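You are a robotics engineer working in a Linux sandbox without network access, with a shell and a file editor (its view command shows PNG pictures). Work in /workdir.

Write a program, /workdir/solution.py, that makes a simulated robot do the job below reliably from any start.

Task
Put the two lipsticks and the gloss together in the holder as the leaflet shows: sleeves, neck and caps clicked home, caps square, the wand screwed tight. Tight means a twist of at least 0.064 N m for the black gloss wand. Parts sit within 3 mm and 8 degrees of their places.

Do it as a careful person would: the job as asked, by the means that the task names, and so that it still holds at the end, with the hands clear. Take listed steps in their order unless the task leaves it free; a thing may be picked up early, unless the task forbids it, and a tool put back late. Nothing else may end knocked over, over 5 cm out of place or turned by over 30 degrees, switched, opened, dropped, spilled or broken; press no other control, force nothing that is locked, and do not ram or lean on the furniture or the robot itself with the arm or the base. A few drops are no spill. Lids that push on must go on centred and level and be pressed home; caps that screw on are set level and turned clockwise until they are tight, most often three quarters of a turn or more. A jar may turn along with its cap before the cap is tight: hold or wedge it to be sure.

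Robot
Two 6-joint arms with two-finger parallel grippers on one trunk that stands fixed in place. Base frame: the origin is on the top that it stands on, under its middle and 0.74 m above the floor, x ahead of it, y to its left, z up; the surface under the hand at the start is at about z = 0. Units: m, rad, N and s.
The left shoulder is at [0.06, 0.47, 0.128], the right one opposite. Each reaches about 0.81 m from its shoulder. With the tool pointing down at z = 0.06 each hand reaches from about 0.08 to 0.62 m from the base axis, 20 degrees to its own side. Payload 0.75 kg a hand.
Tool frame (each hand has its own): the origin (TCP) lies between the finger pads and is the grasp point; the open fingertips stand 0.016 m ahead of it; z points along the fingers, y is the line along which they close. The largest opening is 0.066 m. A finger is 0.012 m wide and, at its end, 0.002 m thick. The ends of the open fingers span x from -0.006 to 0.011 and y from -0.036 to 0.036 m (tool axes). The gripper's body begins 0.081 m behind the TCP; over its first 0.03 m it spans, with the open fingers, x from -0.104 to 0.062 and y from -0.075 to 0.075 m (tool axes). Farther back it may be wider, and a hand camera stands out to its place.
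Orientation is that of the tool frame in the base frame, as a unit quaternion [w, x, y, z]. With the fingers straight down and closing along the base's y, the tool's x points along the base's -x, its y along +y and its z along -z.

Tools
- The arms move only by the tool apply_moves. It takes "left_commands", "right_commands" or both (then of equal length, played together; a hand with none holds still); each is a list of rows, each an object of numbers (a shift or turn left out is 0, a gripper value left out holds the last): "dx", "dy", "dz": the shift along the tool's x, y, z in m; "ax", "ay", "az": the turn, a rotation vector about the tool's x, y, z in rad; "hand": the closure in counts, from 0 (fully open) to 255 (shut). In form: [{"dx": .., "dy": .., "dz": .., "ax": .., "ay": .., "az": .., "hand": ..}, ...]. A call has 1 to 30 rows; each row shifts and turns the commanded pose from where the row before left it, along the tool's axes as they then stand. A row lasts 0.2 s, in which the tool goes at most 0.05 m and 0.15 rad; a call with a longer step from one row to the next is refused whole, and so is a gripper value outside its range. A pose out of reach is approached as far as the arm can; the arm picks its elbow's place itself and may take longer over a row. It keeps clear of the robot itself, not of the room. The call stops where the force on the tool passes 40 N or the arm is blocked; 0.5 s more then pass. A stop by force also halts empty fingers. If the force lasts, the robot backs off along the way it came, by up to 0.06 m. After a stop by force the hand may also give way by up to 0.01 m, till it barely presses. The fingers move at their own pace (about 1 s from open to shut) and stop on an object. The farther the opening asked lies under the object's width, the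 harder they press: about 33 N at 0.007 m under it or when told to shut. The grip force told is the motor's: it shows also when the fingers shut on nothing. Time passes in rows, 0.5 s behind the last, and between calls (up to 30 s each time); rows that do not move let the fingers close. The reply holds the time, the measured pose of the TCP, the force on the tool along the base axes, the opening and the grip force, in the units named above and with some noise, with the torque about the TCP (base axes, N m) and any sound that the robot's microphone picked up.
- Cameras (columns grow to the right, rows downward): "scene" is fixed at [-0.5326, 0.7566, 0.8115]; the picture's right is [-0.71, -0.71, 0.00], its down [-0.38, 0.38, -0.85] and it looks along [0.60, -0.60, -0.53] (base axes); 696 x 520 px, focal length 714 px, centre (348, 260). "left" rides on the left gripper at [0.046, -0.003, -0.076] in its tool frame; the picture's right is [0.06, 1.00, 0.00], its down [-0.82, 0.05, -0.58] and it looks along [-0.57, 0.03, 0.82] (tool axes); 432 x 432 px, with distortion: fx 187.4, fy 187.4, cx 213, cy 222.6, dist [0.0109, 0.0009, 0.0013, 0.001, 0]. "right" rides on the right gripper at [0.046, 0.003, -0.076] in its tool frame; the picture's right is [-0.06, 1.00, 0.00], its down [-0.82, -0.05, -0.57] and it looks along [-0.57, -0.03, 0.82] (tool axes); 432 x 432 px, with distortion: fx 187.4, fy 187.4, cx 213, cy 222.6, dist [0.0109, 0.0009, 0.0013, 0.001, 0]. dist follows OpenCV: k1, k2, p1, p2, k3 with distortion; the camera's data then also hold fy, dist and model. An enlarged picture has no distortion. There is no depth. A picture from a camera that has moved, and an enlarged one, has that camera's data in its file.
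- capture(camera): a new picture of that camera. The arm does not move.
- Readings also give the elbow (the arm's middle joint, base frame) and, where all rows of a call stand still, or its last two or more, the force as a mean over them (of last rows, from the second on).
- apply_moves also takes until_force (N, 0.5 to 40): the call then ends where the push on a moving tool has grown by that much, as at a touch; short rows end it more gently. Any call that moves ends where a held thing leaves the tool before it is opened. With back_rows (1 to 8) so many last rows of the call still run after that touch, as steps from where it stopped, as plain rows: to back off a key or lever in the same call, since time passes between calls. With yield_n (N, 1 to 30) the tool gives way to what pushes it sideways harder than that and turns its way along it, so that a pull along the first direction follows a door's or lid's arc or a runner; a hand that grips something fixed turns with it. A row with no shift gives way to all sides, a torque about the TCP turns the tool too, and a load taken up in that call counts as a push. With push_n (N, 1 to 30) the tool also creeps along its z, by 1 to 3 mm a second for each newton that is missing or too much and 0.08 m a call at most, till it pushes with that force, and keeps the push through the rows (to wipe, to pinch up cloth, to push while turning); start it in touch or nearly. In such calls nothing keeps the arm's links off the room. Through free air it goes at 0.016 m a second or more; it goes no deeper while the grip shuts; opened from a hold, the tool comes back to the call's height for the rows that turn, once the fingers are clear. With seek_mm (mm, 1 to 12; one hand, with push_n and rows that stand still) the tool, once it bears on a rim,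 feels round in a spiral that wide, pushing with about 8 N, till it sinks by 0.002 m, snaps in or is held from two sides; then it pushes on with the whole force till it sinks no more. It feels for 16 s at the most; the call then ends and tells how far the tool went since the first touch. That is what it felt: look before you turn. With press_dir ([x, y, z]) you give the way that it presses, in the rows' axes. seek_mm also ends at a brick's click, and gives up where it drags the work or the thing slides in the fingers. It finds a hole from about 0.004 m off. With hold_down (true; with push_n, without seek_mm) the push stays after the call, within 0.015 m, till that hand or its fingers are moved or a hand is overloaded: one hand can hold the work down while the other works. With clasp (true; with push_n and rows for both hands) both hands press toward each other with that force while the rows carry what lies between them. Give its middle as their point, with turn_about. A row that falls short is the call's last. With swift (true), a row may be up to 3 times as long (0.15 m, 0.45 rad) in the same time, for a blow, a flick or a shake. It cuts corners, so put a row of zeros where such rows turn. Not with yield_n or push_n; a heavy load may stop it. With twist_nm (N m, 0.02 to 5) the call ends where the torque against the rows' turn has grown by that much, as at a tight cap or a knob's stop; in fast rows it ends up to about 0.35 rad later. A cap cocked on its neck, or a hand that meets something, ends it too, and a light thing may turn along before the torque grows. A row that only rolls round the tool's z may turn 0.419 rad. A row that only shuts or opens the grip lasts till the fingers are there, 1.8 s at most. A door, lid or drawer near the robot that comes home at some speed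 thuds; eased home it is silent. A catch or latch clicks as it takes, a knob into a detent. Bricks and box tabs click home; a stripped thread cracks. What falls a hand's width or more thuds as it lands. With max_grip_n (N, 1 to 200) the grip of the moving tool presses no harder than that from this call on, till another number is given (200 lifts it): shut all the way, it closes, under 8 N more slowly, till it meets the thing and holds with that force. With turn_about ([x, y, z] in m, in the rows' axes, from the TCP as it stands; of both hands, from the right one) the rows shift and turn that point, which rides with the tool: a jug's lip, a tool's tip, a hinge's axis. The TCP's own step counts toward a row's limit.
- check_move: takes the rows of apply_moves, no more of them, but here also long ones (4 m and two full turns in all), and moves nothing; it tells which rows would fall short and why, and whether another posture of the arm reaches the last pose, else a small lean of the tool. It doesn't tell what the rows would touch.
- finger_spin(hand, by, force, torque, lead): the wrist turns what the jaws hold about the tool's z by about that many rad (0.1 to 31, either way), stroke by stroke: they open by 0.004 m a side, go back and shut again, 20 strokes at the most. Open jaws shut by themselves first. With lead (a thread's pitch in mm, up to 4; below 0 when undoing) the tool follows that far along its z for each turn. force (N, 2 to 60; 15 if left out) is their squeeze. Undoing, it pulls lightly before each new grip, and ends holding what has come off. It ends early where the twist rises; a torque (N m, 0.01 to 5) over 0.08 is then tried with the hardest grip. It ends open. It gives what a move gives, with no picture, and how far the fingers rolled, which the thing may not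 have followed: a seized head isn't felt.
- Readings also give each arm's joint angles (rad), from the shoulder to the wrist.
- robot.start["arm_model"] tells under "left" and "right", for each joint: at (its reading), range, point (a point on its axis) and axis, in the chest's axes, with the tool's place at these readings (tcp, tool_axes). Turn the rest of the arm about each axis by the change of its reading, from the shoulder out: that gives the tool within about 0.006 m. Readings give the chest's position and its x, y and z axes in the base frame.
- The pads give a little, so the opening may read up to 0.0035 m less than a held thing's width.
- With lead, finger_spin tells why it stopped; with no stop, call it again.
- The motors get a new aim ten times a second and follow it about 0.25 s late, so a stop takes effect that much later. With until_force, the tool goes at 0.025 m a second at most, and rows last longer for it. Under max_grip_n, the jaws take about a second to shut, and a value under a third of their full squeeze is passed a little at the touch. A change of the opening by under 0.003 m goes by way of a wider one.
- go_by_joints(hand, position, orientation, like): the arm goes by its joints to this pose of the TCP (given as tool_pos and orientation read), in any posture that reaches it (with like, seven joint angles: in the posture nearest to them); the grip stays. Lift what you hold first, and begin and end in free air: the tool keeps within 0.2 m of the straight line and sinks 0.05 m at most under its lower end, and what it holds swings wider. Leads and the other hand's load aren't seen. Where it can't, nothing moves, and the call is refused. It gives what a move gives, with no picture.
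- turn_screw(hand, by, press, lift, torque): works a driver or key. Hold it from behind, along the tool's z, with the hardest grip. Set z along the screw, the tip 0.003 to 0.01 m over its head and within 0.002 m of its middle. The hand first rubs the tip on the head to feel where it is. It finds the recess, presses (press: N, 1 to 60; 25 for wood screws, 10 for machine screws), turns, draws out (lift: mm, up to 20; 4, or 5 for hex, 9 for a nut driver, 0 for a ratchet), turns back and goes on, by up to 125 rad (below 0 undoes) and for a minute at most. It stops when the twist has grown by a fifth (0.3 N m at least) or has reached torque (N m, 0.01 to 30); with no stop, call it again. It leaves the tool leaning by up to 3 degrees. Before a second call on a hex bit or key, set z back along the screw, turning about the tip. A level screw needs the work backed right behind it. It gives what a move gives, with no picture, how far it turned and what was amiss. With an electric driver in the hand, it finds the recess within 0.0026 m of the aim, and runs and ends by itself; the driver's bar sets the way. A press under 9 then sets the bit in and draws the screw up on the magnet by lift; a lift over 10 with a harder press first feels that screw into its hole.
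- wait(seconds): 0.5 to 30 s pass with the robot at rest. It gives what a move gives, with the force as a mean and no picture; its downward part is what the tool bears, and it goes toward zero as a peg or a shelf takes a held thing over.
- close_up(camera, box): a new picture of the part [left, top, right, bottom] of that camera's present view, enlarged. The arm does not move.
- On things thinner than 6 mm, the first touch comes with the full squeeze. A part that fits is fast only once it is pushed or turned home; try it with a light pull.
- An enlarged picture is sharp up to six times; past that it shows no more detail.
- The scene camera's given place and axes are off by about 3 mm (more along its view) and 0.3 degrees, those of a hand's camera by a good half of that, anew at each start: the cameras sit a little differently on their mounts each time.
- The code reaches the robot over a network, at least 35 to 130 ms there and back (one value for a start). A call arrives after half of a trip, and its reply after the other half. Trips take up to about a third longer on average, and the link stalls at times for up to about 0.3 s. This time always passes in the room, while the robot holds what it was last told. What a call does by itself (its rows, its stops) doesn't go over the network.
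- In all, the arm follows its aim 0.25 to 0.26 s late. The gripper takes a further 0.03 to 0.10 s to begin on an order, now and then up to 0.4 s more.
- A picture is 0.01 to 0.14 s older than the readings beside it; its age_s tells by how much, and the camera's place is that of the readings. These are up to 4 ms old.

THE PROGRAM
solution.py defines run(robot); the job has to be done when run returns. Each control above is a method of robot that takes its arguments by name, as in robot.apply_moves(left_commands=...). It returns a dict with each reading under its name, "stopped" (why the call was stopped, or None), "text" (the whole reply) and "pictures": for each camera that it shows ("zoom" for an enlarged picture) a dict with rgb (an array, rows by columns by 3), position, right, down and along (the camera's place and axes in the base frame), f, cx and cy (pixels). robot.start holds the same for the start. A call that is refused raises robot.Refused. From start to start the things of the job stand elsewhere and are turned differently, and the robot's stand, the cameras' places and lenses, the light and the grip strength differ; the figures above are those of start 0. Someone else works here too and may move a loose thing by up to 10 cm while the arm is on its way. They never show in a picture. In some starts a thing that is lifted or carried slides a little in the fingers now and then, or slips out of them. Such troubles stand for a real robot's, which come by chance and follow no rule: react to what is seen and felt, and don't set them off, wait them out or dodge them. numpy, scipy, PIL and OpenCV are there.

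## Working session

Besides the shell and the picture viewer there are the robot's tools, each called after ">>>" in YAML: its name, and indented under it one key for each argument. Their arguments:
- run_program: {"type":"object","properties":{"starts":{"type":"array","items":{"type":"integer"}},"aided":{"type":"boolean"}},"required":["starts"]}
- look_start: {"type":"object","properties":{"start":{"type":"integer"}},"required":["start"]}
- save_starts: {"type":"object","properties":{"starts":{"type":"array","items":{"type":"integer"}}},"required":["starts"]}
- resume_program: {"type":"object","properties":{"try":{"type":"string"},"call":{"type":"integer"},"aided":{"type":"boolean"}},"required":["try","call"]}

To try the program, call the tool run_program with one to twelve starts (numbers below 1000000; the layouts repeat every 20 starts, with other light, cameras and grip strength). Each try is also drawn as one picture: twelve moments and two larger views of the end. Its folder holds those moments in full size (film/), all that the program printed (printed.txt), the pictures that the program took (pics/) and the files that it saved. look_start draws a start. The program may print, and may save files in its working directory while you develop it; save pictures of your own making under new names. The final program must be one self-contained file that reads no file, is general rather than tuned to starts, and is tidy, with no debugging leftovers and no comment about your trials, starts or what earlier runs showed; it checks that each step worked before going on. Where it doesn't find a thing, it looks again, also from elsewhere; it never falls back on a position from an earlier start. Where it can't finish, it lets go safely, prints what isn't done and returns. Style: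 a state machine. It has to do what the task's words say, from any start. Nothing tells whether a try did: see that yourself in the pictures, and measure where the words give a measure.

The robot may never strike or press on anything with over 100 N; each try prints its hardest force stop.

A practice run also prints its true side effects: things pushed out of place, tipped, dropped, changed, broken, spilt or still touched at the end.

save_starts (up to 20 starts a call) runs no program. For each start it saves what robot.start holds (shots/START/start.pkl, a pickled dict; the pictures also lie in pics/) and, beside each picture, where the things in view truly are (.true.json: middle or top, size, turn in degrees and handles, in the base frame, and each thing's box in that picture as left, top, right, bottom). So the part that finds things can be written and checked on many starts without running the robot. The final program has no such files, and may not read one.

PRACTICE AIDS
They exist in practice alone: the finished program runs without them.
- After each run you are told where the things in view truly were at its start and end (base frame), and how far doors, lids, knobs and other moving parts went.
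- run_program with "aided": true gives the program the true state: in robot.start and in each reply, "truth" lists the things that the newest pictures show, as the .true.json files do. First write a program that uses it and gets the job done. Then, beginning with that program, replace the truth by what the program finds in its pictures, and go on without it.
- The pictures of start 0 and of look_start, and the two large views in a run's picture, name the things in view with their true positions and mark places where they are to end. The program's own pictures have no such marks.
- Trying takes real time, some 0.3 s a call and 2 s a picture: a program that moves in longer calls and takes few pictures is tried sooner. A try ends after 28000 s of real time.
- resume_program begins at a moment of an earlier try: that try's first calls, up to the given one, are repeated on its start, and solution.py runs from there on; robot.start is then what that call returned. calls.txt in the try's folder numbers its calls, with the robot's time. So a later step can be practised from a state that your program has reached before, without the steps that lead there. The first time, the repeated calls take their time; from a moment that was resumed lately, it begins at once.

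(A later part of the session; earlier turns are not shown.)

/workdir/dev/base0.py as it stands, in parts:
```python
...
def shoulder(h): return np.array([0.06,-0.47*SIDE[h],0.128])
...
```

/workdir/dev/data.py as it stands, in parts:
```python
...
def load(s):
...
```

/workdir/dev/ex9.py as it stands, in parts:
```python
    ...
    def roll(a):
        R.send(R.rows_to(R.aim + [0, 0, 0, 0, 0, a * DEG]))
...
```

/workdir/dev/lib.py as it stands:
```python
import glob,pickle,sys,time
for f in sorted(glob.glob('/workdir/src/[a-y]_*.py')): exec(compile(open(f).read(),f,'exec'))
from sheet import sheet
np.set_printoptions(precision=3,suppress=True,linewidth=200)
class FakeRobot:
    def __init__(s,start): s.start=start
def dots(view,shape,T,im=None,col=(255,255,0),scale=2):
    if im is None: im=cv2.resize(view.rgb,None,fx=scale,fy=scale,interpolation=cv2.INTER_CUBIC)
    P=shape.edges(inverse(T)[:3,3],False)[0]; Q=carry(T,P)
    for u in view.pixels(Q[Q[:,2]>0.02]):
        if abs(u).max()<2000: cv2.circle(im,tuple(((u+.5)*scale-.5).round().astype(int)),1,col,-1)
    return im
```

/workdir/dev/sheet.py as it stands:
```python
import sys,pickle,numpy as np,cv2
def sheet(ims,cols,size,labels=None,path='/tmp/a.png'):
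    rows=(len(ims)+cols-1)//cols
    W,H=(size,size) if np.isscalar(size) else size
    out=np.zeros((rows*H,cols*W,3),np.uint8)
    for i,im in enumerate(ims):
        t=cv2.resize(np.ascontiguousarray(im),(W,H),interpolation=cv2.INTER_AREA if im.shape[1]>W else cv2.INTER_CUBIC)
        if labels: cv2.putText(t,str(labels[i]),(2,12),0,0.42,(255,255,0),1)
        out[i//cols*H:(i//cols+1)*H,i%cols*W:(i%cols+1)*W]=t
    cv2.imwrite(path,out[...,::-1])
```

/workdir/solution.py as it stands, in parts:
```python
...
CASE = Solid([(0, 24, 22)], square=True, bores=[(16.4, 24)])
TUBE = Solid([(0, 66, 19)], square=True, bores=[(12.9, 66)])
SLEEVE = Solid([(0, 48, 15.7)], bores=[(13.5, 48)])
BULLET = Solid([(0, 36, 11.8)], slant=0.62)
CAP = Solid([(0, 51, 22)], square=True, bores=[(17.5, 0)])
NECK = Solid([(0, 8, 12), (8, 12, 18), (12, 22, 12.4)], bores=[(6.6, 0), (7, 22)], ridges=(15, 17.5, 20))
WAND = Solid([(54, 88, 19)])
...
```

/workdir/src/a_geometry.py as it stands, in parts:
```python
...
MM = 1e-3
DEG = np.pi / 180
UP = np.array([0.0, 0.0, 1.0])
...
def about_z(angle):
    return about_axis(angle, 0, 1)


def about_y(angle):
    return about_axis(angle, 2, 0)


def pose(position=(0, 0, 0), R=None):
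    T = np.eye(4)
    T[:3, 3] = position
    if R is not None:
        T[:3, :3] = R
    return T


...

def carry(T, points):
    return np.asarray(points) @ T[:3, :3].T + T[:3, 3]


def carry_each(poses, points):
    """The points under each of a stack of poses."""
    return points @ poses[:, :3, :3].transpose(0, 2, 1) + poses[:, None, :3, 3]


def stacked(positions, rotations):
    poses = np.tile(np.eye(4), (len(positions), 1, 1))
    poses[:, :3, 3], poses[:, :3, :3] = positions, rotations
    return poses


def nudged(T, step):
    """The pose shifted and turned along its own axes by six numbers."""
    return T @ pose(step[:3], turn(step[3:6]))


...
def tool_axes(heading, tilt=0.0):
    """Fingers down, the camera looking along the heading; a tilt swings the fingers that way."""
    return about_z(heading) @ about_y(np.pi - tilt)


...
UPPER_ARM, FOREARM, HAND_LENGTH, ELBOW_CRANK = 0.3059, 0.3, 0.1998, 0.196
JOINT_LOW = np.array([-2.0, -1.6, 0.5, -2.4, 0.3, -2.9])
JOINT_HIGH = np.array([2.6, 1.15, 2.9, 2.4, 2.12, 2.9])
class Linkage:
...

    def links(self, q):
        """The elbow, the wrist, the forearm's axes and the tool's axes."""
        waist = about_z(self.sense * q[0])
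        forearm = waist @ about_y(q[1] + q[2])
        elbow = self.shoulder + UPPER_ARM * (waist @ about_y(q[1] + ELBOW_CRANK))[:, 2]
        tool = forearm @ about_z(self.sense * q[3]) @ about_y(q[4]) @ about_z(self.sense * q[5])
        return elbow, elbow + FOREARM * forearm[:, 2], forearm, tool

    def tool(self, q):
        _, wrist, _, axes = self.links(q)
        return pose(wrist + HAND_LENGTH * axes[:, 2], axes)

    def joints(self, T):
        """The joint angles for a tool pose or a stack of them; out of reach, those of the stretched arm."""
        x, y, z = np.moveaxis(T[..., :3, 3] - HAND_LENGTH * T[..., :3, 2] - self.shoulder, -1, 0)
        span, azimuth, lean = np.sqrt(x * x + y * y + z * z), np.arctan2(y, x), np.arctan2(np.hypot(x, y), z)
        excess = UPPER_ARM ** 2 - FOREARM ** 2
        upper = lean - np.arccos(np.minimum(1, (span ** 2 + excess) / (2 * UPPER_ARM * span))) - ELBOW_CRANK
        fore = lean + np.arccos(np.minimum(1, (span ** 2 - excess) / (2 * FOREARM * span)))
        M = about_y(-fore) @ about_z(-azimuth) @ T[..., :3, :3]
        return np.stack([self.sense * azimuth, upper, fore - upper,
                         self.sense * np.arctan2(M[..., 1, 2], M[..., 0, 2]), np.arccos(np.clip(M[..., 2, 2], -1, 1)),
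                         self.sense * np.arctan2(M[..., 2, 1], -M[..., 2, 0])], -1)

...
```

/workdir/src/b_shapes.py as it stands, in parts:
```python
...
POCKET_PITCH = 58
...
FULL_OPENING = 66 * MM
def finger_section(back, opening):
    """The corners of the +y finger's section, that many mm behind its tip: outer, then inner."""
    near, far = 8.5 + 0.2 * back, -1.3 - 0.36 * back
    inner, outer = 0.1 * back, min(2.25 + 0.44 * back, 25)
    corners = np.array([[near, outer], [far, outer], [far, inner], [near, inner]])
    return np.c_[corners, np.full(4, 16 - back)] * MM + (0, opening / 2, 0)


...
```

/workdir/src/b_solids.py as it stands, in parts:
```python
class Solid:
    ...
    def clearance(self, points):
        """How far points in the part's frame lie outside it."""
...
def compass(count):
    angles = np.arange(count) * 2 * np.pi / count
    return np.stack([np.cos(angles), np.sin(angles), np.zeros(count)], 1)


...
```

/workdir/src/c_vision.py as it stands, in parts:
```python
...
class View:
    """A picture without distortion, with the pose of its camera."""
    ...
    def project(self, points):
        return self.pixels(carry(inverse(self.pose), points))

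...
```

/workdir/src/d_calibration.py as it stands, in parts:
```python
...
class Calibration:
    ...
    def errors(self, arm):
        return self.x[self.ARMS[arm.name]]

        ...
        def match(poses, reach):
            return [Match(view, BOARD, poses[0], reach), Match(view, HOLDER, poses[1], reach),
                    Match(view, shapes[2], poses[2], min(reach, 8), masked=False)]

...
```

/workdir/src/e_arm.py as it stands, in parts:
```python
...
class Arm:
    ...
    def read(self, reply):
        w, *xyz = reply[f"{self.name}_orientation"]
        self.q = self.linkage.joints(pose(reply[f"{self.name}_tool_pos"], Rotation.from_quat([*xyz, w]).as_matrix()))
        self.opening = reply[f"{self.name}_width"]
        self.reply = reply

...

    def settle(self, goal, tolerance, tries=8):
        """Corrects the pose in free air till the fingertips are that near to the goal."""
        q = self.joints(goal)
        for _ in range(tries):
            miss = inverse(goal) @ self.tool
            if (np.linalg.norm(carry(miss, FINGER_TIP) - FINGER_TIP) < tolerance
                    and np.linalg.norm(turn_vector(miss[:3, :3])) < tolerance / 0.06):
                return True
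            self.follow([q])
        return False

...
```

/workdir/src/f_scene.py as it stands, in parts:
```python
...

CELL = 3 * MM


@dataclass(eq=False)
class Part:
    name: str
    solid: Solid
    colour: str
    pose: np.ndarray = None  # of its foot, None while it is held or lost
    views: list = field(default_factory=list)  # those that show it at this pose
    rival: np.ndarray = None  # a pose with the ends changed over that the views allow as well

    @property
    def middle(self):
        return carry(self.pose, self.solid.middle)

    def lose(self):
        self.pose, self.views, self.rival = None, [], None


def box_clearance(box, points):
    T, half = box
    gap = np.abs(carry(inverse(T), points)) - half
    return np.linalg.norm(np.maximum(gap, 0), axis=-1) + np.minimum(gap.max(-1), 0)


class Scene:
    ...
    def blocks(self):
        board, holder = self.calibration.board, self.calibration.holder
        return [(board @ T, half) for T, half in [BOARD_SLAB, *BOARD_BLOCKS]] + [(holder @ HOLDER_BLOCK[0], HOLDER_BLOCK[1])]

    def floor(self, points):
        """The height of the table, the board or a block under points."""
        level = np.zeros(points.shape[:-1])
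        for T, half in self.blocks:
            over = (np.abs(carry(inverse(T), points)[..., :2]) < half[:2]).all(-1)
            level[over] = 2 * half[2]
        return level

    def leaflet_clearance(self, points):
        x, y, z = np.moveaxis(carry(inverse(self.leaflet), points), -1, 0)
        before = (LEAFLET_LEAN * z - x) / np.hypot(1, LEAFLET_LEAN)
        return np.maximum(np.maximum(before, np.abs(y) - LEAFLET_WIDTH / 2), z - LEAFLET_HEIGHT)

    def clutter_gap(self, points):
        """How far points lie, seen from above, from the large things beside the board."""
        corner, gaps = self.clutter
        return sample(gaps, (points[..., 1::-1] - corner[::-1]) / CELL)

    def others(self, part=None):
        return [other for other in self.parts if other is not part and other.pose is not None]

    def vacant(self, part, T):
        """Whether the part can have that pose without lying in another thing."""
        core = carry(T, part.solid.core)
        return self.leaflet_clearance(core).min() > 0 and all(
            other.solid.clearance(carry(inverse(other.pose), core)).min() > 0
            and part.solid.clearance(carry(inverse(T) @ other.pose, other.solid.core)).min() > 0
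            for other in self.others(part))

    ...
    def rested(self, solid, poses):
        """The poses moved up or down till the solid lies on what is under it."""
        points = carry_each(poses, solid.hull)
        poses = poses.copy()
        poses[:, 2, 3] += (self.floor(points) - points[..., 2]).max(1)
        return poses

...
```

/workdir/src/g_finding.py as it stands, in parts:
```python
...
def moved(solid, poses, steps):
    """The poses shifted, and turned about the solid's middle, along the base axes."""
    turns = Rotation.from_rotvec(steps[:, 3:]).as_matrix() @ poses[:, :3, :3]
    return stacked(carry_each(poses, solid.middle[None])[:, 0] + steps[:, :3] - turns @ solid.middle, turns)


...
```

View /workdir/start0/pics/000_scene.png

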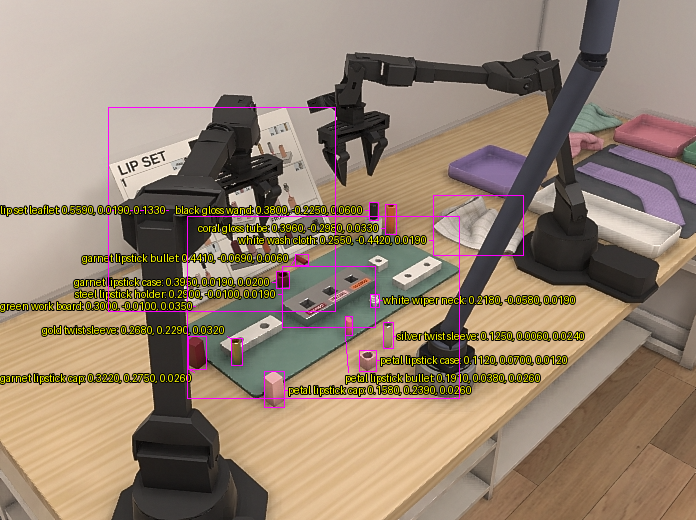

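```bash
cd /workdir; python3 - <<'E'
import re
lay=None
for l in open('truth_all.txt'):
    if l.startswith('---'): lay=l.split()[1]; continue
    m=re.match(r'\s+(.*?) (\[.*?\]) (\[.*?\]|None) (\S+) (\S+) (.*)',l)
    if not m: continue
    n,c,s,y,t,z=m.groups()
    c=eval(c)
    if 'board' in n or 'leaflet' in n: 
        if 'leaflet' in n: lf=c
        continue
    if t not in('0','None'): print(lay,n,c,'yaw',y,'tilt',t,z)
    elif 'cloth' not in n and (c[0]<0.13 or c[0]>0.46): print('     ',lay,n,c,y,z)
E
cat dev/ex6.py dev/ex7.py dev/ex8.py dev/ex9.py
```

```text
0 garnet lipstick bullet [0.441, -0.069, 0.006] yaw 90.0 tilt 90 [-0.003, 0.014] 
      0 petal lipstick case [0.112, 0.07, 0.012] 87.0 [0.0, 0.024] 
      0 silver twist sleeve [0.125, 0.006, 0.024] 162.0 [0.0, 0.048] 
1 coral gloss tube [0.131, -0.28, 0.01] yaw 12.0 tilt 90 [0.0, 0.019] 
1 silver twist sleeve [0.145, -0.123, 0.008] yaw -90.0 tilt 90 [-0.003, 0.019] 
      2 petal lipstick case [0.127, -0.021, 0.012] -28.0 [0.0, 0.024] 
3 coral gloss tube [0.375, -0.316, 0.01] yaw -179.0 tilt 90 [0.0, 0.019] 
3 garnet lipstick case [0.167, 0.066, 0.016] yaw 151.0 tilt 31 [0.0, 0.032] 
3 petal lipstick bullet [0.15, 0.153, 0.006] yaw 90.0 tilt 90 [-0.002, 0.013] 
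      4 garnet lipstick cap [0.036, 0.105, 0.026] 106.0 [0.0, 0.051] 
4 petal lipstick case [0.396, 0.236, 0.011] yaw -9.0 tilt 90 [0.0, 0.022] 
5 garnet lipstick cap [0.261, 0.299, 0.011] yaw 15.0 tilt 90 [0.0, 0.022] 
      5 petal lipstick case [0.48, 0.248, 0.012] -12.0 [0.0, 0.024] 
      6 petal lipstick cap [0.108, 0.191, 0.026] 15.0 [0.0, 0.051] 
6 white wiper neck [0.455, -0.216, 0.008] yaw 59.0 tilt 105 [-0.006, 0.023] 
7 garnet lipstick cap [0.134, -0.06, 0.011] yaw 91.0 tilt 90 [0.0, 0.022] 
      7 garnet lipstick case [0.058, 0.113, 0.012] 101.0 [0.0, 0.024] 
      7 gold twist sleeve [0.122, 0.081, 0.024] -146.0 [0.0, 0.048] 
7 petal lipstick case [0.208, 0.284, 0.011] yaw -30.0 tilt 90 [0.0, 0.022] 
      8 garnet lipstick bullet [0.481, -0.023, 0.018] 65.0 [0.0, 0.036] 
      10 coral gloss tube [0.486, -0.253, 0.033] 106.0 [0.0, 0.066] 
      10 garnet lipstick bullet [0.482, -0.048, 0.018] 113.0 [0.0, 0.036] 
      10 garnet lipstick case [0.472, 0.279, 0.012] -175.0 [0.0, 0.024] 
      10 silver twist sleeve [0.482, 0.181, 0.024] 74.0 [0.0, 0.048] 
      10 white wiper neck [0.491, -0.146, 0.011] -144.0 [0.0, 0.022] 
      11 coral gloss tube [0.499, -0.345, 0.033] -154.0 [0.0, 0.066] 
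      11 garnet lipstick cap [0.467, 0.227, 0.026] 133.0 [0.0, 0.051] 
      11 gold twist sleeve [0.468, 0.008, 0.032] 39.0 [0.008, 0.056] 
12 garnet lipstick case [0.161, -0.11, 0.011] yaw -66.0 tilt 90 [0.0, 0.022] 
12 silver twist sleeve [0.152, -0.06, 0.008] yaw 90.0 tilt 90 [-0.002, 0.018] 
      12 white wiper neck [0.126, -0.12, 0.011] -114.0 [0.0, 0.022] 
14 coral gloss tube [0.183, -0.258, 0.01] yaw -75.0 tilt 90 [0.0, 0.019] 
14 petal lipstick cap [0.494, 0.116, 0.017] yaw 90.0 tilt 77 [0.0, 0.034] 
      14 white wiper neck [0.125, -0.27, 0.011] -19.0 [0.0, 0.022] 
15 garnet lipstick bullet [0.358, -0.302, 0.006] yaw 180.0 tilt 90 [-0.002, 0.014] 
15 garnet lipstick case [0.447, -0.055, 0.011] yaw 66.0 tilt 90 [0.0, 0.022] 
15 white wiper neck [0.421, -0.357, 0.008] yaw 129.0 tilt 105 [-0.006, 0.023] 
      16 gold twist sleeve [0.492, 0.187, 0.024] -76.0 [0.0, 0.048] 
      16 silver twist sleeve [0.493, 0.047, 0.024] -100.0 [0.0, 0.048] 
16 white wiper neck [0.162, 0.044, 0.008] yaw -143.0 tilt 105 [-0.006, 0.023] 
      17 gold twist sleeve [0.461, 0.235, 0.024] -44.0 [0.0, 0.048] 
18 petal lipstick case [0.166, 0.148, 0.015] yaw -87.0 tilt 23 [0.0, 0.03] 
      18 silver twist sleeve [0.122, 0.055, 0.024] -149.0 [0.0, 0.048] 
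19 garnet lipstick cap [0.492, -0.036, 0.021] yaw 90.0 tilt 66 [0.0, 0.041] 
def run(robot):
    note(robot.start)
    cal, arms = setup(robot); L, R = arms["left"], arms["right"]
    warm(cal, arms)
    print("holder", cal.x[3:6] * 1000)
    G = grab(L, "garnet case", -36, 8)
    P = pocket(cal, 1)
    watch(R, P + (0, 0, 0.02), 90)
    T = pose(P + (0, 0, 0.004), about_z(0)) @ inverse(G)
    travel(L, shifted(T, (0, 0, 0.02))); shot(L, (113, 130, 313, 330), "over")
    P = pocket(cal, 1); T = pose(P + (0, 0, 0.004), about_z(0)) @ inverse(G)
    go(L, T, 0.01); L.settle(T, 0.5 * MM); print(err(L, T)); peek(R, P, "above"); print(brief("garnet case"))
    for k in range(9):
        T = shifted(T, (0, 0, -0.003))
        L.follow([L.joints(T)], free=False); print(err(L, T), L.reply["left_ft_force"], (L.tool @ G)[:3, 3] / MM)
        if err(L, T)[2] > 4: break
    say(L, "down"); peek(R, P, "down"); print(brief("garnet case"))
    L.rest(); L.set_opening(0.036); say(L, "open"); peek(R, P, "open"); print(brief("garnet case"))
    go(L, shifted(L.tool, (0, 0, 0.08)), 0.02); peek(R, P, "left"); print(brief("garnet case"))
    G = grab(L, "gold sleeve", 0, 10)
    t = find("garnet case"); P = pocket(cal, 1); P[2] = t["foot_top_z"][1]
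    T = pose(P + (0, 0, 0.004), about_z(0)) @ inverse(G)
    travel(L, shifted(T, (0, 0, 0.02))); shot(L, (113, 130, 313, 330), "over")
    P[:2] = pocket(cal, 1)[:2]; T = pose(P + (0, 0, 0.004), about_z(0)) @ inverse(G)
    go(L, T, 0.01); L.settle(T, 0.5 * MM); print(err(L, T)); peek(R, P, "above"); print(brief("gold sleeve"))
    for k in range(12):
        T = shifted(T, (0, 0, -0.003))
        L.follow([L.joints(T)], free=False); print(err(L, T), L.reply["left_ft_force"], (L.tool @ G)[:3, 3] / MM, "sound" in L.reply["text"])
        if err(L, T)[2] > 4: break
    say(L, "down"); peek(R, P, "down"); print(brief("gold sleeve"))
    L.send([STILL] * 5, push_n=15, seek_mm=3); say(L, "seek"); peek(R, P, "seek"); print(brief("gold sleeve"))
    L.set_opening(0.03); say(L, "open"); peek(R, P, "open"); print(brief("gold sleeve"))
    save()
def run(robot):
    note(robot.start)
    cal, arms = setup(robot); L, R = arms["left"], arms["right"]
    warm(cal, arms)
    G = grab(L, "garnet case", -36, 8); put(L, G, "garnet case", 1, 30, 0, 12, push=0)
    G = grab(L, "gold sleeve", 0, 10); put(L, G, "gold sleeve", 1, 42, -40, 18, push=8, seek=0); park(L)
    G = grab(R, "petal bullet", 50, 14, tilt=15); put(R, G, "petal bullet", 1, 72, 66, 20, push=0); park(R)
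    G = grab(L, "garnet cap", -46, 14); put(L, G, "garnet cap", 1, 72, 0, 30, push=12); park(L)
    G = grab(R, "coral tube", -22, 14); put(R, G, "coral tube", -1, 30, 0, 14, push=0)
    G = grab(R, "wiper neck", 50, 7, tilt=20); put(R, G, "wiper neck", -1, find("coral tube")["foot_top_z"][1] / MM, 60, 10, push=12)
    G = grab(R, "gloss wand", 0, 14)
    save()
def run(robot):
    note(robot.start)
    cal, arms = setup(robot); L, R = arms["left"], arms["right"]
    warm(cal, arms, ["right"])
    G = grab(R, "coral tube", -22, 14); put(R, G, "coral tube", -1, 30, 0, 12, off=(1.5, 0))
    G = grab(R, "wiper neck", 50, 7, tilt=20); put(R, G, "wiper neck", -1, 84, 60, 8, presses=(3, 3, 3))
    G = grab(R, "gloss wand", 0, 18, back=3.6)
    put(R, G, "gloss wand", -1, 98, 0, 66, release=False)
    print(R.reply.keys())
    pickle.dump((cal.x, cal.covariance, R.aim, G), open("state.pkl", "wb"))
    for k in range(5):
        r = robot.finger_spin(hand="right", by=1.5, force=15, torque=0.08, lead=2); R.read(r)
        say(R, "spin"); print(r["right_ft_torque"], r["right_joint angles"])
        shot(R, (113, 70, 313, 270), "spin", cal=False); print(brief("gloss wand"), brief("wiper neck"), brief("coral tube"))
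    save()
def run(robot):
    cal, arms, G = thaw(robot, BLOB); R = arms["right"]; R.aim = R.q.copy(); L = arms["left"]
    def state(tag):
        r = R.reply
        print(tag, "q6 %.1f" % (R.q[5] / DEG), "Tz", r["right_ft_torque"][2], "Fz", r["right_ft_force"][2], "z %.1f" % (R.tool[2, 3] / MM), "w %.1f" % (R.opening / MM), [l for l in r["text"].split("\n") if not l.startswith(("left", "right", "time", "chest", "stop"))] or "", (r["stopped"] or "")[:150], end=" ")
    def roll(a):
        R.send(R.rows_to(R.aim + [0, 0, 0, 0, 0, a * DEG]))
    def truth():
        shot(R, (113, 70, 313, 270), "spin", cal=False); t = find("gloss wand"); print("   wand", t["yaw"], "diff", (t["yaw"] - find("wiper neck")["yaw"]) % 360, "tube", find("coral tube")["yaw"])
    def regrip():
        R.set_opening(0.028); roll(-120 - R.aim[5] / DEG); R.set_opening(0, max_grip_n=200)
    regrip()
    r = robot.finger_spin(hand="right", by=2.5, force=20, torque=0.08, lead=2); R.read(r); R.aim = R.q.copy(); state("finger_spin"); truth()
    for step, tw in ((0.1, 0.03), (0.1, 0.064), (0.2, 0.064), (0.4, 0.064), (0.4, 0.1), (0.4, 0.15)):
        regrip()
        n = int(2.0 / step)
        R.aim[5] += n * step
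        R.send([{"az": step}] * n, twist_nm=tw); state("step %.2f twist %.3f" % (step, tw)); truth()
    R.set_opening(0.028); go(R, shifted(R.tool, (0, 0, 0.05)), 0.02); park(R)
    P = pocket(cal, -1) + (0, 0, 0.06)
    R0 = tool_axes(-60 * DEG, 50 * DEG); cam = pose((0, 0, 0), R0) @ L.camera_in_tool
    travel(L, pose(P - 0.17 * (about_z(-60 * DEG) @ np.array([1, 0, -0.1])) - cam[:3, 3], R0), 0.13)
    peek(L, P, "side", 36); peek(L, P, "side", 80)
    save()
```

```bash
cd /workdir; ls runs runs/021*; cat /tmp/t12a.txt /tmp/t12b.txt | grep -E '<<<|time|Error' | head -40; python3 - <<'E'
import cv2,glob,numpy as np
fs=sorted(glob.glob('runs/02[01]*/s*.png')); print(fs)
im=cv2.imread('shots/3/pics/000_scene.png')[40:200,290:450]
ims=[cv2.resize(cv2.imread(f),(500,500),interpolation=cv2.INTER_CUBIC) for f in fs[:2]]+[cv2.resize(im,(500,500),interpolation=cv2.INTER_CUBIC)]
o=np.hstack(ims).astype(np.float32)/255
cv2.imwrite('/tmp/a.png',(o**0.6*255).astype(np.uint8))
E
```

```text
runs:
002_start0
003_start0
003_start15
004_start1
004_start6
005_start2
005_start28
005_start9
006_start9
007_start9
008_start9
009_start9
010_start9
011_start9
012_start9
013_start9
014_start9
015_start9
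016_start9
017_start9
018_start100
018_start115
019_start200
019_start201
019_start203
019_start204
019_start205
019_start206
019_start207
019_start212
019_start214
019_start215
020_start202
020_start208
020_start209
020_start210
020_start211
020_start213
020_start216
020_start217
020_start218
020_start219
021_start201

runs/021_start201:
calls.txt
film
film.png
log.pkl
pics
printed.txt
s-50.png
s60.png
solution.py
['runs/021_start201/s-50.png', 'runs/021_start201/s60.png']
```

View /tmp/a.png

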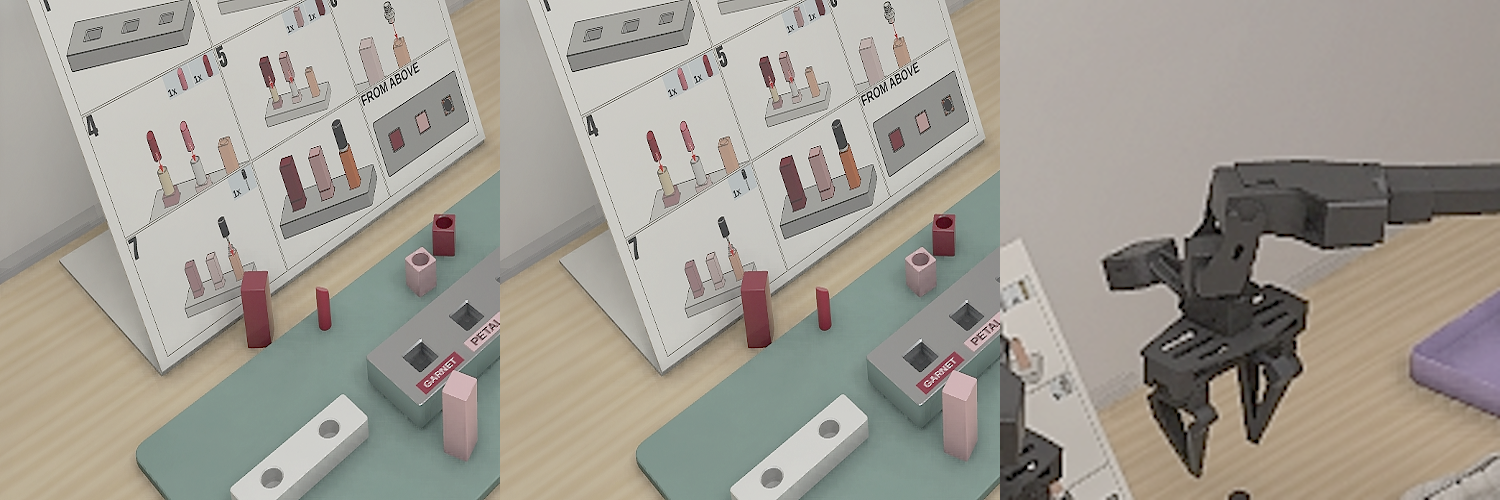

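```bash
cd /workdir; python3 - <<'E'
import re
p='src/a_geometry.py'; s=open(p).read()
old=s[s.index("    def links(self, q):"):s.index("    def joints(self, T):")]
new='''    def links(self, q):
        """The elbow, the wrist, the forearm's axes and the tool's axes, for joint angles or a stack of them."""
        q = np.moveaxis(q, -1, 0)
        waist = about_z(self.sense * q[0])
        forearm = waist @ about_y(q[1] + q[2])
        elbow = self.shoulder + UPPER_ARM * (waist @ about_y(q[1] + ELBOW_CRANK))[..., 2]
        tool = forearm @ about_z(self.sense * q[3]) @ about_y(q[4]) @ about_z(self.sense * q[5])
        return elbow, elbow + FOREARM * forearm[..., 2], forearm, tool

    def tool(self, q):
        _, wrist, _, axes = self.links(q)
        return pose(wrist + HAND_LENGTH * axes[..., 2], axes)

'''
s=s.replace(old,new)
old=s[s.index("def pose(position"):s.index("def carry(T")]
new='''def pose(position=(0, 0, 0), R=np.eye(3)):
    """A pose, or a stack of them."""
    T = np.tile(np.eye(4), np.broadcast_shapes(np.shape(position)[:-1], R.shape[:-2]) + (1, 1))
    T[..., :3, 3], T[..., :3, :3] = position, R
    return T


def inverse(T):
    return np.linalg.inv(T)


'''
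s=s.replace(old,new)
old=s[s.index("def stacked("):s.index("def nudged(")]
s=s.replace(old,'')
open(p,'w').write(s)
E
sed -i 's/stacked(/pose(/g' src/g_finding.py; grep -n "stacked" src/*.py dev/*.py; cat /tmp/t12a.txt | head -24
```

```text
(no output)
```

```bash
cd /workdir/dev; cat > t16.py <<'E'
from lib import *
ims=[]
for s in (3,8):
    st=pickle.load(open(f'/workdir/shots/{s}/start.pkl','rb'))
    v=View(st['pictures']['scene']); im=cv2.resize(v.rgb,None,fx=2,fy=2,interpolation=cv2.INTER_CUBIC)
    im=(255*(im/255.)**0.7).astype(np.uint8)
    def ring(c,r,col):
        for u in v.project(np.array(c)+r*compass(36)): cv2.circle(im,tuple(((u+.5)*2-.5).round().astype(int)),1,col,-1)
    for z in (0,0.06,0.12,0.2,0.3,0.4,0.5): ring((0,0,z),0.045 if z<0.1 else 0.025,(255,255,0))
    for y in (0.47,-0.47):
        for z,r in ((0,0.1),(0.07,0.07),(0.128,0.05)): ring((0.06,y,z),r,(0,255,255))
    ims.append(im)
cv2.imwrite('/tmp/a.png',ims[0][...,::-1])
print(st.keys())
E
python3 t16.py
```

```text
dict_keys(['stopped', 'text', 'time_s', 'left_tool_pos', 'left_orientation', 'left_ft_force', 'left_ft_torque', 'left_width', 'left_grip_force', 'left_joint angles', 'left_elbow', 'right_tool_pos', 'right_orientation', 'right_ft_force', 'right_ft_torque', 'right_width', 'right_grip_force', 'right_joint angles', 'right_elbow', 'chest position', 'chest axes', 'pictures', 'arm_model'])
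```

View /tmp/a.png

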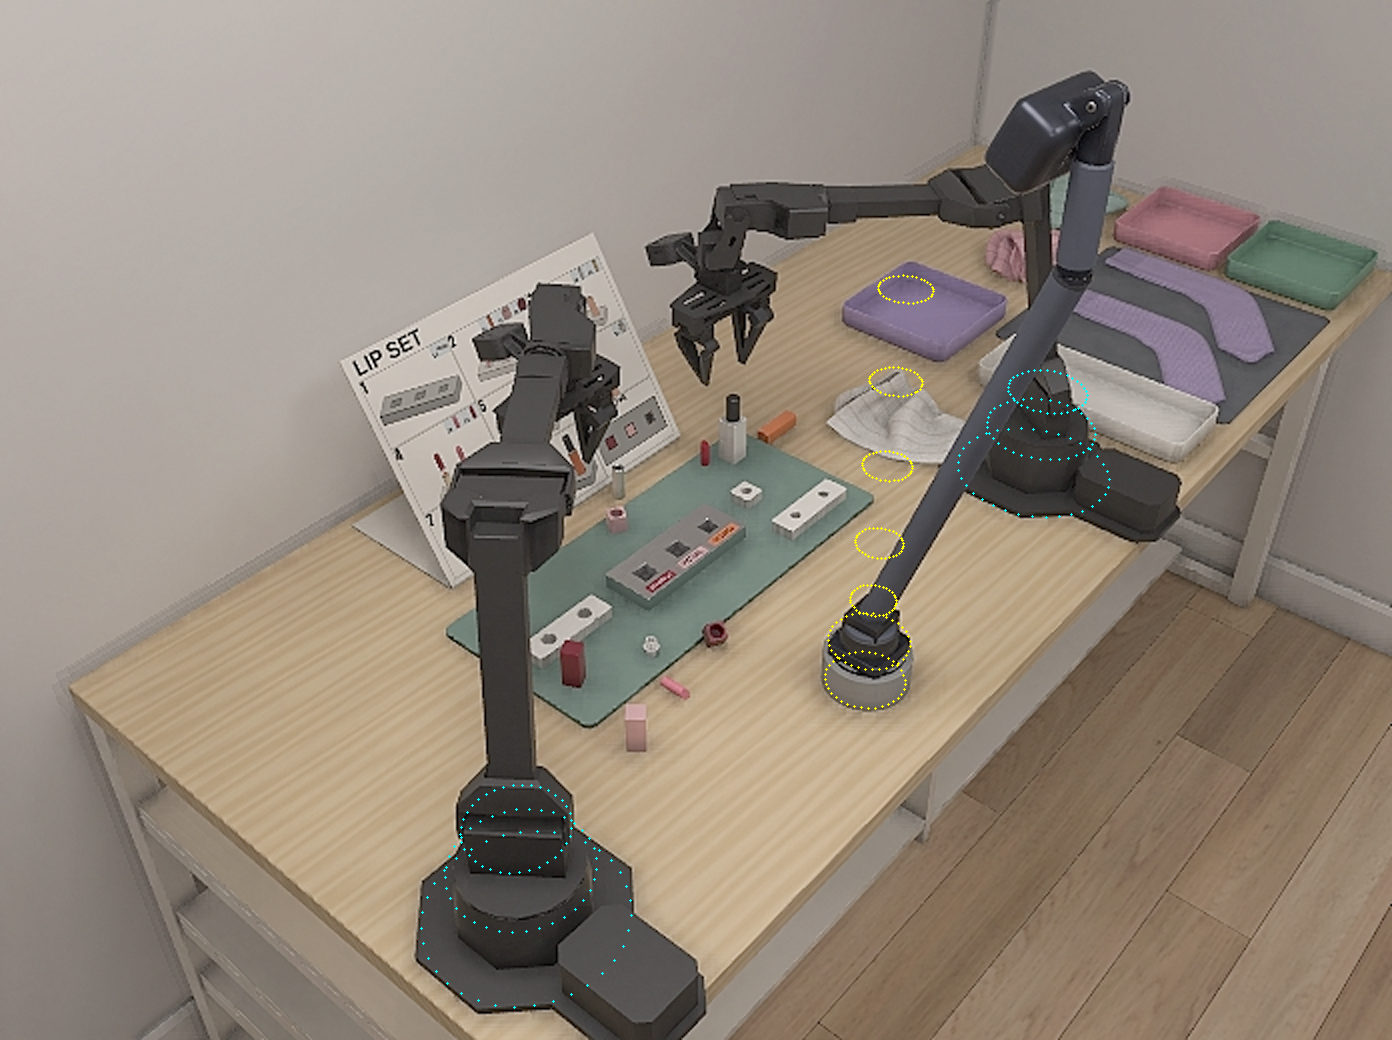

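```bash
cd /workdir; cat > src/h_planning.py <<'E'


# ---------------------------------------------------------------------------- planning

PAD = np.array([3.6, 0, 13]) * MM
GRIP_HEIGHTS = {CASE: (18, 15, 12), TUBE: (55, 45, 33, 20), SLEEVE: (41, 34, 24, 14), BULLET: (25.5, 22, 16, 10),
                CAP: (40, 36, 25, 14), NECK: (18.5, 10), WAND: (73, 71)}  # mm: from the top end, then from the side
END_TILTS = np.arange(-30, 31, 10) * DEG
SIDE_TILTS = np.outer((1, -1), (35, 45, 55, 65, 75, 90, 105, 115, 125, 135, 145)).ravel() * DEG
HEADINGS = np.arange(0, 360, 15) * DEG
FINGER_GAPS = {6 * MM: 0, 3 * MM: 0.5}  # room beside a part, and what speaks against it
DETOUR = 4  # the cost of putting a part down on the way
HOVER = 18 * MM
TRAVEL_LEVEL = 90 * MM
BODY_SLABS = [  # two opposite corners of each, in mm
    ((-30, -75, -68), (33, 75, -68)), ((-30, -75, -95), (33, 75, -95)), ((33, -22, -68), (62, 22, -84)),
    ((-45, -24, -100), (-103, 24, -93)), ((-112, -24, -110), (-95, 24, -150)), ((62, -22, -111), (30, 22, -140)),
    ((-32, -32, -170), (32, 32, -170)), ((-32, -32, -220), (32, 32, -220))]


def outline_points(corners, step):
    """Points along a closed polygon, at most that far apart."""
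    return np.vstack([np.linspace(a, b, int(np.linalg.norm(b - a) / step) + 1, endpoint=False)
                      for a, b in zip(corners, np.roll(corners, 1, 0))])


def hand_points(opening, step=9 * MM):
    """Points all over the hand, in the tool frame."""
    finger = np.vstack([outline_points(finger_section(back, opening), step * (1 + back / 60))
                        for back in (0, 5, 11, 19, 29, 42, 58, 74)])
    body = [outline_points(np.array([a, (a[0], b[1], a[2]), b, (b[0], a[1], b[2])]) * MM, 2 * step) for a, b in BODY_SLABS]
    return np.vstack([finger, finger * (1, -1, 1), *body])


HAND_HULL = hand_points(20 * MM, step=1)


def hold_at(height, tilt, shift=0.0):
    """A part's pose in the tool frame when the pads have it at that height on its axis."""
    R = tool_axes(0, tilt)
    return inverse(pose((shift, 0, height) - R @ PAD, R))


def holds(solid):
    """The ways to hold a solid, each after what speaks against it."""
    end, *sides = np.array(GRIP_HEIGHTS[solid]) * MM
    found = [(0.0, hold_at(end, tilt)) for tilt in END_TILTS]
    bites = {5 * MM: 0.2, (-2 if solid.square else 2.5) * MM: 1.0}
    for (k, height), tilt, bite in itertools.product(enumerate(sides), SIDE_TILTS, bites):
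        centred = 3 * MM * abs(np.sin(tilt)) + 5 * MM * abs(np.cos(tilt))
        found.append((0.2 * k + bites[bite], hold_at(height, tilt, np.sign(tilt) * (bite - centred))))
    return found


def held_width(solid, hold):
    height = carry(inverse(hold), PAD)[2]
    bottoms, tops, widths = solid.sections.T
    return widths[(bottoms < height + 2.5 * MM) & (tops > height - 2.5 * MM)].max(initial=widths.min())


def unspun(hold):
    """The hold with the part turned about its axis till its y lies along the tool's."""
    return hold @ pose(R=about_z(np.arctan2(-hold[1, 0], hold[1, 1])))


def backed_off(tools, rise):
    """Poses that much higher, reached without moving along the line on which the fingers close."""
    way = UP - tools[..., 2:3, 1] * tools[..., :3, 1]
    return pose(tools[..., :3, 3] + np.asarray(rise)[..., None] * way / np.maximum(way[..., 2:], 0.3), tools[..., :3, :3])


def strain(arm, tools):
    """What each pose asks of the arm; infinite beyond its joints' ranges and under the table."""
    q = arm.linkage.joints(tools)
    room = np.minimum(q - JOINT_LOW, JOINT_HIGH - q)
    cost = (np.clip(1 - room / 0.3, 0, None) ** 2).sum(1) + 0.4 * q[:, 3] ** 2 + 0.03 * q[:, 5] ** 2
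    lowest = (tools[:, 2, :3] @ HAND_HULL.T).min(1) + tools[:, 2, 3]
    return np.where((room.min(1) > 0.08) & (lowest > 0), cost, np.inf)


@dataclass
class Move:
    """A pose at which a hand closes, opens or looks."""
    cost: float = np.inf
    arm: Arm = None
    tool: np.ndarray = None
    opening: float = FULL_OPENING
    rise: float = 0.0  # how far above it the hand arrives

    @property
    def hover(self):
        return backed_off(self.tool, self.rise)


class Choice:
    """Poses that would serve one purpose, with what they cost before the things around them are counted."""

    def __init__(self, arm, tools, costs, opening, rises=0.0):
        self.arm, self.tools, self.opening = arm, tools, opening
        self.rises = np.broadcast_to(rises, len(tools))
        self.costs = costs + strain(arm, tools)
        usable = np.isfinite(self.costs)
        self.costs[usable] += 0.5 * strain(arm, backed_off(tools[usable], self.rises[usable]))
        self.least = self.costs.min()

    def best(self, scene, limit=np.inf, skip=None):
        points = hand_points(self.opening)
        wanted = np.clip(4.8 * MM - 0.11 * points[:, 2], 0, 12 * MM)
        order, move = np.argsort(self.costs), Move()
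        for batch in np.array_split(order, len(order) // 24 + 1):
            batch = batch[self.costs[batch] < min(limit, move.cost)]
            if not len(batch):
                break
            room = np.min([scene.clearance(carry_each(backed_off(self.tools[batch], rise), points), skip) / wanted
                           for rise in (0, HOVER)], (0, 2))
            costs = np.where(room > 0.15, self.costs[batch] + 4 * np.clip(1 - room, 0, None) ** 2, np.inf)
            if costs.min() < move.cost:
                k = batch[costs.argmin()]
                move = Move(costs.min(), self.arm, self.tools[k], self.opening, self.rises[k])
        return move


def cheapest(moves):
    return min(moves, key=lambda move: move.cost, default=Move())


class Planner:
    """Finds how one part gets nearer to its seat: straight in, or stood up or laid down on a free spot first."""

    def __init__(self, scene, arms, part):
        self.scene, self.arms, self.part = scene, arms, part
        self.yaws = np.arange(0, 360, 90 if part.solid.square else 10) * DEG
        self.seats = scene.seat(part) @ pose(R=about_z(self.yaws))
        self.stops, self.stop_costs = self.stopovers()

    def free_spots(self):
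        """The roomiest level place in each patch of the work area, and its room."""
        x, y = np.meshgrid(np.arange(-20, 12) * 0.01, np.arange(-36, 36) * 0.01, indexing="ij")
        places = carry(self.scene.calibration.board, np.stack([x, y, 0 * x], -1))
        places = places.reshape(4, 8, 8, 9, 3).transpose(0, 2, 1, 3, 4).reshape(32, 72, 3)
        places[..., 2] = self.scene.floor(places)
        reach = self.part.solid.length / 2 + 8 * MM
        level = np.ptp(self.scene.floor(places[:, :, None] + reach * compass(8)), axis=2) < MM
        room = level * self.scene.clearance(places + 12 * MM * UP, self.part, floor=False)
        best = np.arange(32), room.argmax(1)
        roomy = room[best] > reach + 10 * MM
        return places[best][roomy], room[best][roomy]

    def stopovers(self):
        """The poses in which the part can be left on the way, and what the rest of the way then costs."""
        solid = self.part.solid
        spots, room = self.free_spots()
        end = hold_at(GRIP_HEIGHTS[solid][0] * MM, 0)
        last_leg = {arm: 0 for arm in self.arms}
        stops, costs = [], []
        for tilt in (0, 90 * DEG, -90 * DEG)[solid is WAND:]:
            turns = np.tile(about_z(HEADINGS) @ about_y(tilt), (len(spots), 1, 1))
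            poses = self.scene.rested(solid, pose(np.repeat(spots, len(HEADINGS), 0) - turns @ solid.middle, turns))
            if tilt:
                grips = [pose(R=about_z(yaw)) @ inverse(hold_at(GRIP_HEIGHTS[solid][1] * MM, lean * DEG))
                         for yaw in (0, np.pi) for lean in (55, -35)]
                onward = DETOUR + np.min([strain(arm, poses @ grip) for arm in self.arms for grip in grips], 0).clip(0, DETOUR)
            else:
                onward = np.min([Choice(arm, self.seats @ inverse(end), 0, 0, self.seat_rise).least
                                 + strain(arm, backed_off(poses @ pose(R=about_z(yaw)) @ inverse(end), 2 * HOVER))
                                 for arm in self.arms for yaw in np.arange(4) * np.pi / 2], 0).clip(0, 1.5 * DETOUR)
            stops.append(poses)
            costs.append(DETOUR + onward + np.repeat((25 * MM / room) ** 2 * 2, len(HEADINGS)))
        return np.vstack(stops), np.concatenate(costs)

    @property
    def seat_rise(self):
        return self.part.mouth - self.part.seat + HOVER * 2 / 3

    def placings(self, arm, hold):
        """The choice of seating a part that is held so, and that of putting it down."""
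        opening = held_width(self.part.solid, hold) + 8 * MM
        grip = inverse(unspun(hold))
        lean = np.arccos(np.clip(-hold[2, 2], -1, 1))
        return (Choice(arm, self.seats @ grip, (lean / (20 * DEG)) ** 2, opening, self.seat_rise),
                Choice(arm, self.stops @ grip, self.stop_costs, opening, HOVER))

    def pickings(self, arm, hold, cost):
        """The choices of closing on the part where it lies so as to hold it so."""
        solid = self.part.solid
        top = carry(self.part.pose, solid.hull)[:, 2].max()
        for (gap, tightness), skew in itertools.product(FINGER_GAPS.items(), (0, 12, 24) if solid.square else (0,)):
            yaws = np.r_[self.yaws + skew * DEG, self.yaws - skew * DEG] if skew else self.yaws
            tools = self.part.pose @ pose(R=about_z(yaws)) @ inverse(hold)
            opening = held_width(solid, hold) * (np.cos(skew * DEG) + np.sin(skew * DEG)) + 2 * gap
            tips = carry_each(tools, np.vstack([finger_section(0, opening) * (1, side, 1) for side in (1, -1)]))
            costs = cost + tightness + (skew / 12) ** 2 + 4 * tools[:, 2, 1] ** 2
            yield Choice(arm, tools, costs, opening, top + HOVER - tips[..., 2].min(1))

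    def pick(self):
        """The grasp that begins the cheapest way on."""
        options = []
        for arm, (cost, hold) in itertools.product(self.arms, holds(self.part.solid)):
            pickings = [choice for choice in self.pickings(arm, hold, cost) if np.isfinite(choice.least)]
            if pickings:
                placings = self.placings(arm, hold)
                options.append((min(c.least for c in pickings), min(c.least for c in placings), pickings, placings))
        best, lowest = Move(), np.inf
        for pick_bound, place_bound, pickings, placings in sorted(options, key=lambda option: option[0] + option[1]):
            if pick_bound + place_bound >= lowest:
                break
            move = cheapest(choice.best(self.scene, lowest - place_bound) for choice in pickings)
            if move.cost + place_bound < lowest:
                onward = cheapest(choice.best(self.scene, lowest - move.cost, self.part) for choice in placings)
                if move.cost + onward.cost < lowest:
                    best, lowest = move, move.cost + onward.cost
                    self.onward = onward
        return best

    def place(self, arm, hold):
        """Where to take a part that is held so, and whether that is its seat."""
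        seating, stop = (choice.best(self.scene, skip=self.part) for choice in self.placings(arm, hold))
        return cheapest((seating, stop)), seating.cost < stop.cost


def viewpoint(scene, arms, part, side):
    """A pose from which a hand's camera sees a part from near and from about that side."""
    heading, tilt, reach = (a.ravel() for a in np.meshgrid(HEADINGS, np.arange(-40, 61, 10) * DEG, (0.12, 0.15, 0.19)))
    turns = tool_axes(heading, tilt)
    sight = -turns[:, :, 2]
    rays = part.middle + sight[:, None] * np.arange(0.015, 0.12, 0.005)[:, None]
    costs = (np.arccos(np.clip(sight @ side, -1, 1)) / (25 * DEG)) ** 2 + reach / 0.04
    costs += 4 * (scene.clearance(rays, part).min(1) < 3 * MM)
    return cheapest(Choice(arm, pose(part.middle + reach[:, None] * sight - turns @ arm.mount[:3, 3], turns),
                           costs, arm.opening).best(scene) for arm in arms)


def stretch(scene, arm, start, end, points):
    """Joint readings from start to end, raised at the shoulder till the points pass clear; and the least room."""
    raising = np.array([0, -1.0, 0, 0, 0, 0])
    lifts = np.arange(0, 0.7, 0.035)
    straight = np.linspace(start, end, int(np.abs((end - start) * (3, 3, 2, 1, 1, 0.7)).max() / 0.15) + 2)
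    tools = arm.linkage.tool(straight[:, None] + lifts[:, None] * raising + arm.offsets)
    swept = carry_each(tools.reshape(-1, 4, 4), points)
    room = np.minimum(scene.clearance(swept) - 15 * MM, swept[..., 2] - TRAVEL_LEVEL).min(1).reshape(len(straight), -1)
    needed = ndimage.maximum_filter1d(np.minimum(room, 0).argmax(1), 3)
    needed = np.minimum(np.maximum.accumulate(needed), np.maximum.accumulate(needed[::-1])[::-1])
    return straight + lifts[needed, None] * raising, room[np.arange(len(straight)), needed].min()


def route(scene, arm, goal, load=()):
    """Joint readings that take the hand and its load up, across and down to a pose."""
    points = np.vstack([hand_points(arm.opening, 30 * MM), np.reshape(load, (-1, 3))])
    end, ready = arm.joints(goal), arm.joints(pose((0.27, 0.4 * arm.linkage.shoulder[1], 0.16), tool_axes(0)))
    across, room = stretch(scene, arm, arm.q, end, points)
    if room < -8 * MM:
        legs, rooms = zip(stretch(scene, arm, arm.q, ready, points), stretch(scene, arm, ready, end, points))
        across = np.vstack(legs) if min(rooms) > room else across
    return [*arm.eased([arm.q, across[0]]), *arm.eased(across), *arm.eased([across[-1], end])]
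E
python3 - <<'E'
p='/workdir/src/h_planning.py'; s=open(p).read()
s=s.replace("        last_leg = {arm: 0 for arm in self.arms}\n","")
open(p,'w').write(s)
p='/workdir/src/f_scene.py'; s=open(p).read()
s=s.replace('''    colour: str
    pose''','''    colour: str
    pocket: int  # counted from the holder's middle toward its left
    seat: float  # the height of its foot when it is home
    mouth: float  # the height of the top of what it goes into or over
    snaps: bool = False
    pose''')
s=s.replace('''CELL = 3 * MM
''','''CELL = 3 * MM
POSTS = [(0, 0, 0.052, 0.11), (0, 0, 0.025, 0.6),  # the robot's trunk and shoulders: x, y, radius and height
         *((0.06, y, radius, height) for y in (0.47, -0.47) for radius, height in ((0.105, 0.01), (0.072, 0.2)))]
CLUTTER_HEIGHT = 35 * MM
''')
s=s.replace('''    def vacant(self''','''    def clearance(self, points, skip=None, floor=True):
        """How far points lie from all things but the skipped part; the clutter is soft and never quite in the way."""
        gaps = [self.leaflet_clearance(points)]
        gaps += [box_clearance(box, points) for box in self.blocks[not floor:]] + [points[..., 2]] * floor
        gaps += [part.solid.clearance(carry(inverse(part.pose), points)) for part in self.others(skip)]
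        gaps += [np.maximum(np.hypot(points[..., 0] - x, points[..., 1] - y) - radius, points[..., 2] - height)
                 for x, y, radius, height in POSTS]
        gaps += [np.maximum(self.clutter_gap(points), points[..., 2] - CLUTTER_HEIGHT).clip(2 * MM)]
        return np.min(gaps, 0)

    def seat(self, part):
        return self.calibration.holder @ pose((0, part.pocket * POCKET_PITCH * MM, part.seat))

    def vacant(self''')
open(p,'w').write(s)
p='/workdir/src/e_arm.py'; s=open(p).read()
s=s.replace('''    @property
    def camera_in_tool''','''    @property
    def offsets(self):
        return self.calibration.errors(self)[:6]

    @property
    def camera_in_tool''')
s=s.replace('''    def settle(self''','''    def eased(self, path, step=0.04):
        """Joint readings along a path, one for each row, easing in and out."""
        path = np.array(path)
        shifts = np.linalg.norm(np.diff(self.linkage.tool(path)[:, :3, 3], axis=0), axis=1)
        rows = np.r_[0, np.maximum(shifts / step, np.abs(np.diff(path, axis=0)).max(1) / 0.13).cumsum()]
        shares = np.linspace(0, 1, int(np.ceil(1.25 * rows[-1])) + 1)[1:]
        shares -= np.sin(2 * np.pi * shares) / (8 * np.pi)
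        return np.stack([np.interp(shares * rows[-1], rows, column) for column in path.T], 1)

    def settle(self''')
open(p,'w').write(s)
E
cat /tmp/t12a.txt /tmp/t12b.txt | grep -E '<<<|\?|time|Error' | head -70; python3 -c "
import pickle
st=pickle.load(open('/workdir/shots/3/start.pkl','rb')); print(st['arm_model']['left']['range'], st['arm_model']['right']['range'])"
```

```text
210 silver twist sleeve      tilt   0 score 0.33 false 0.33 d 412.4 ang  64 margin 8 <<< ?
210 white wiper neck         tilt   0 score 0.63 false 0.00 d 0.1 ang   3 margin 7  ?
time 63.41320610046387
211 white wiper neck         tilt   0 score 0.56 false 0.00 d 0.2 ang 176 margin 9  ?
time 61.08673334121704
212 garnet lipstick case     tilt  90 score 0.49 false 0.00 d 0.3 ang   0 margin 4  ?
212 white wiper neck         tilt   0 score 0.53 false 0.00 d 0.2 ang   3 margin 1  ?
time 58.308380365371704
213 white wiper neck         tilt   0 score 0.56 false 0.00 d 0.4 ang 178 margin 9  ?
time 53.65289521217346
214 coral gloss tube         tilt  90 score 0.97 false 0.30 d 0.7 ang   0 margin 1  ?
214 white wiper neck         tilt   0 score 0.60 false 0.04 d 0.6 ang 178 margin 4  ?
time 47.93663454055786
time 52.97302556037903
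time 54.89570093154907
time 46.1130690574646
time 51.300573110580444
219 white wiper neck         tilt   0 score 0.69 false 0.00 d 0.9 ang   5 margin 2  ?
time 47.78051042556763
[[-3.05433, 3.05433], [-1.81514, 1.22173], [0.0, 0.0], [0.03491, 3.10669], [-3.05433, 3.05433], [-1.8326, 2.19911], [-3.05433, 3.05433]] [[-3.05433, 3.05433], [-1.81514, 1.22173], [0.0, 0.0], [0.03491, 3.10669], [-3.05433, 3.05433], [-1.8326, 2.19911], [-3.05433, 3.05433]]
```

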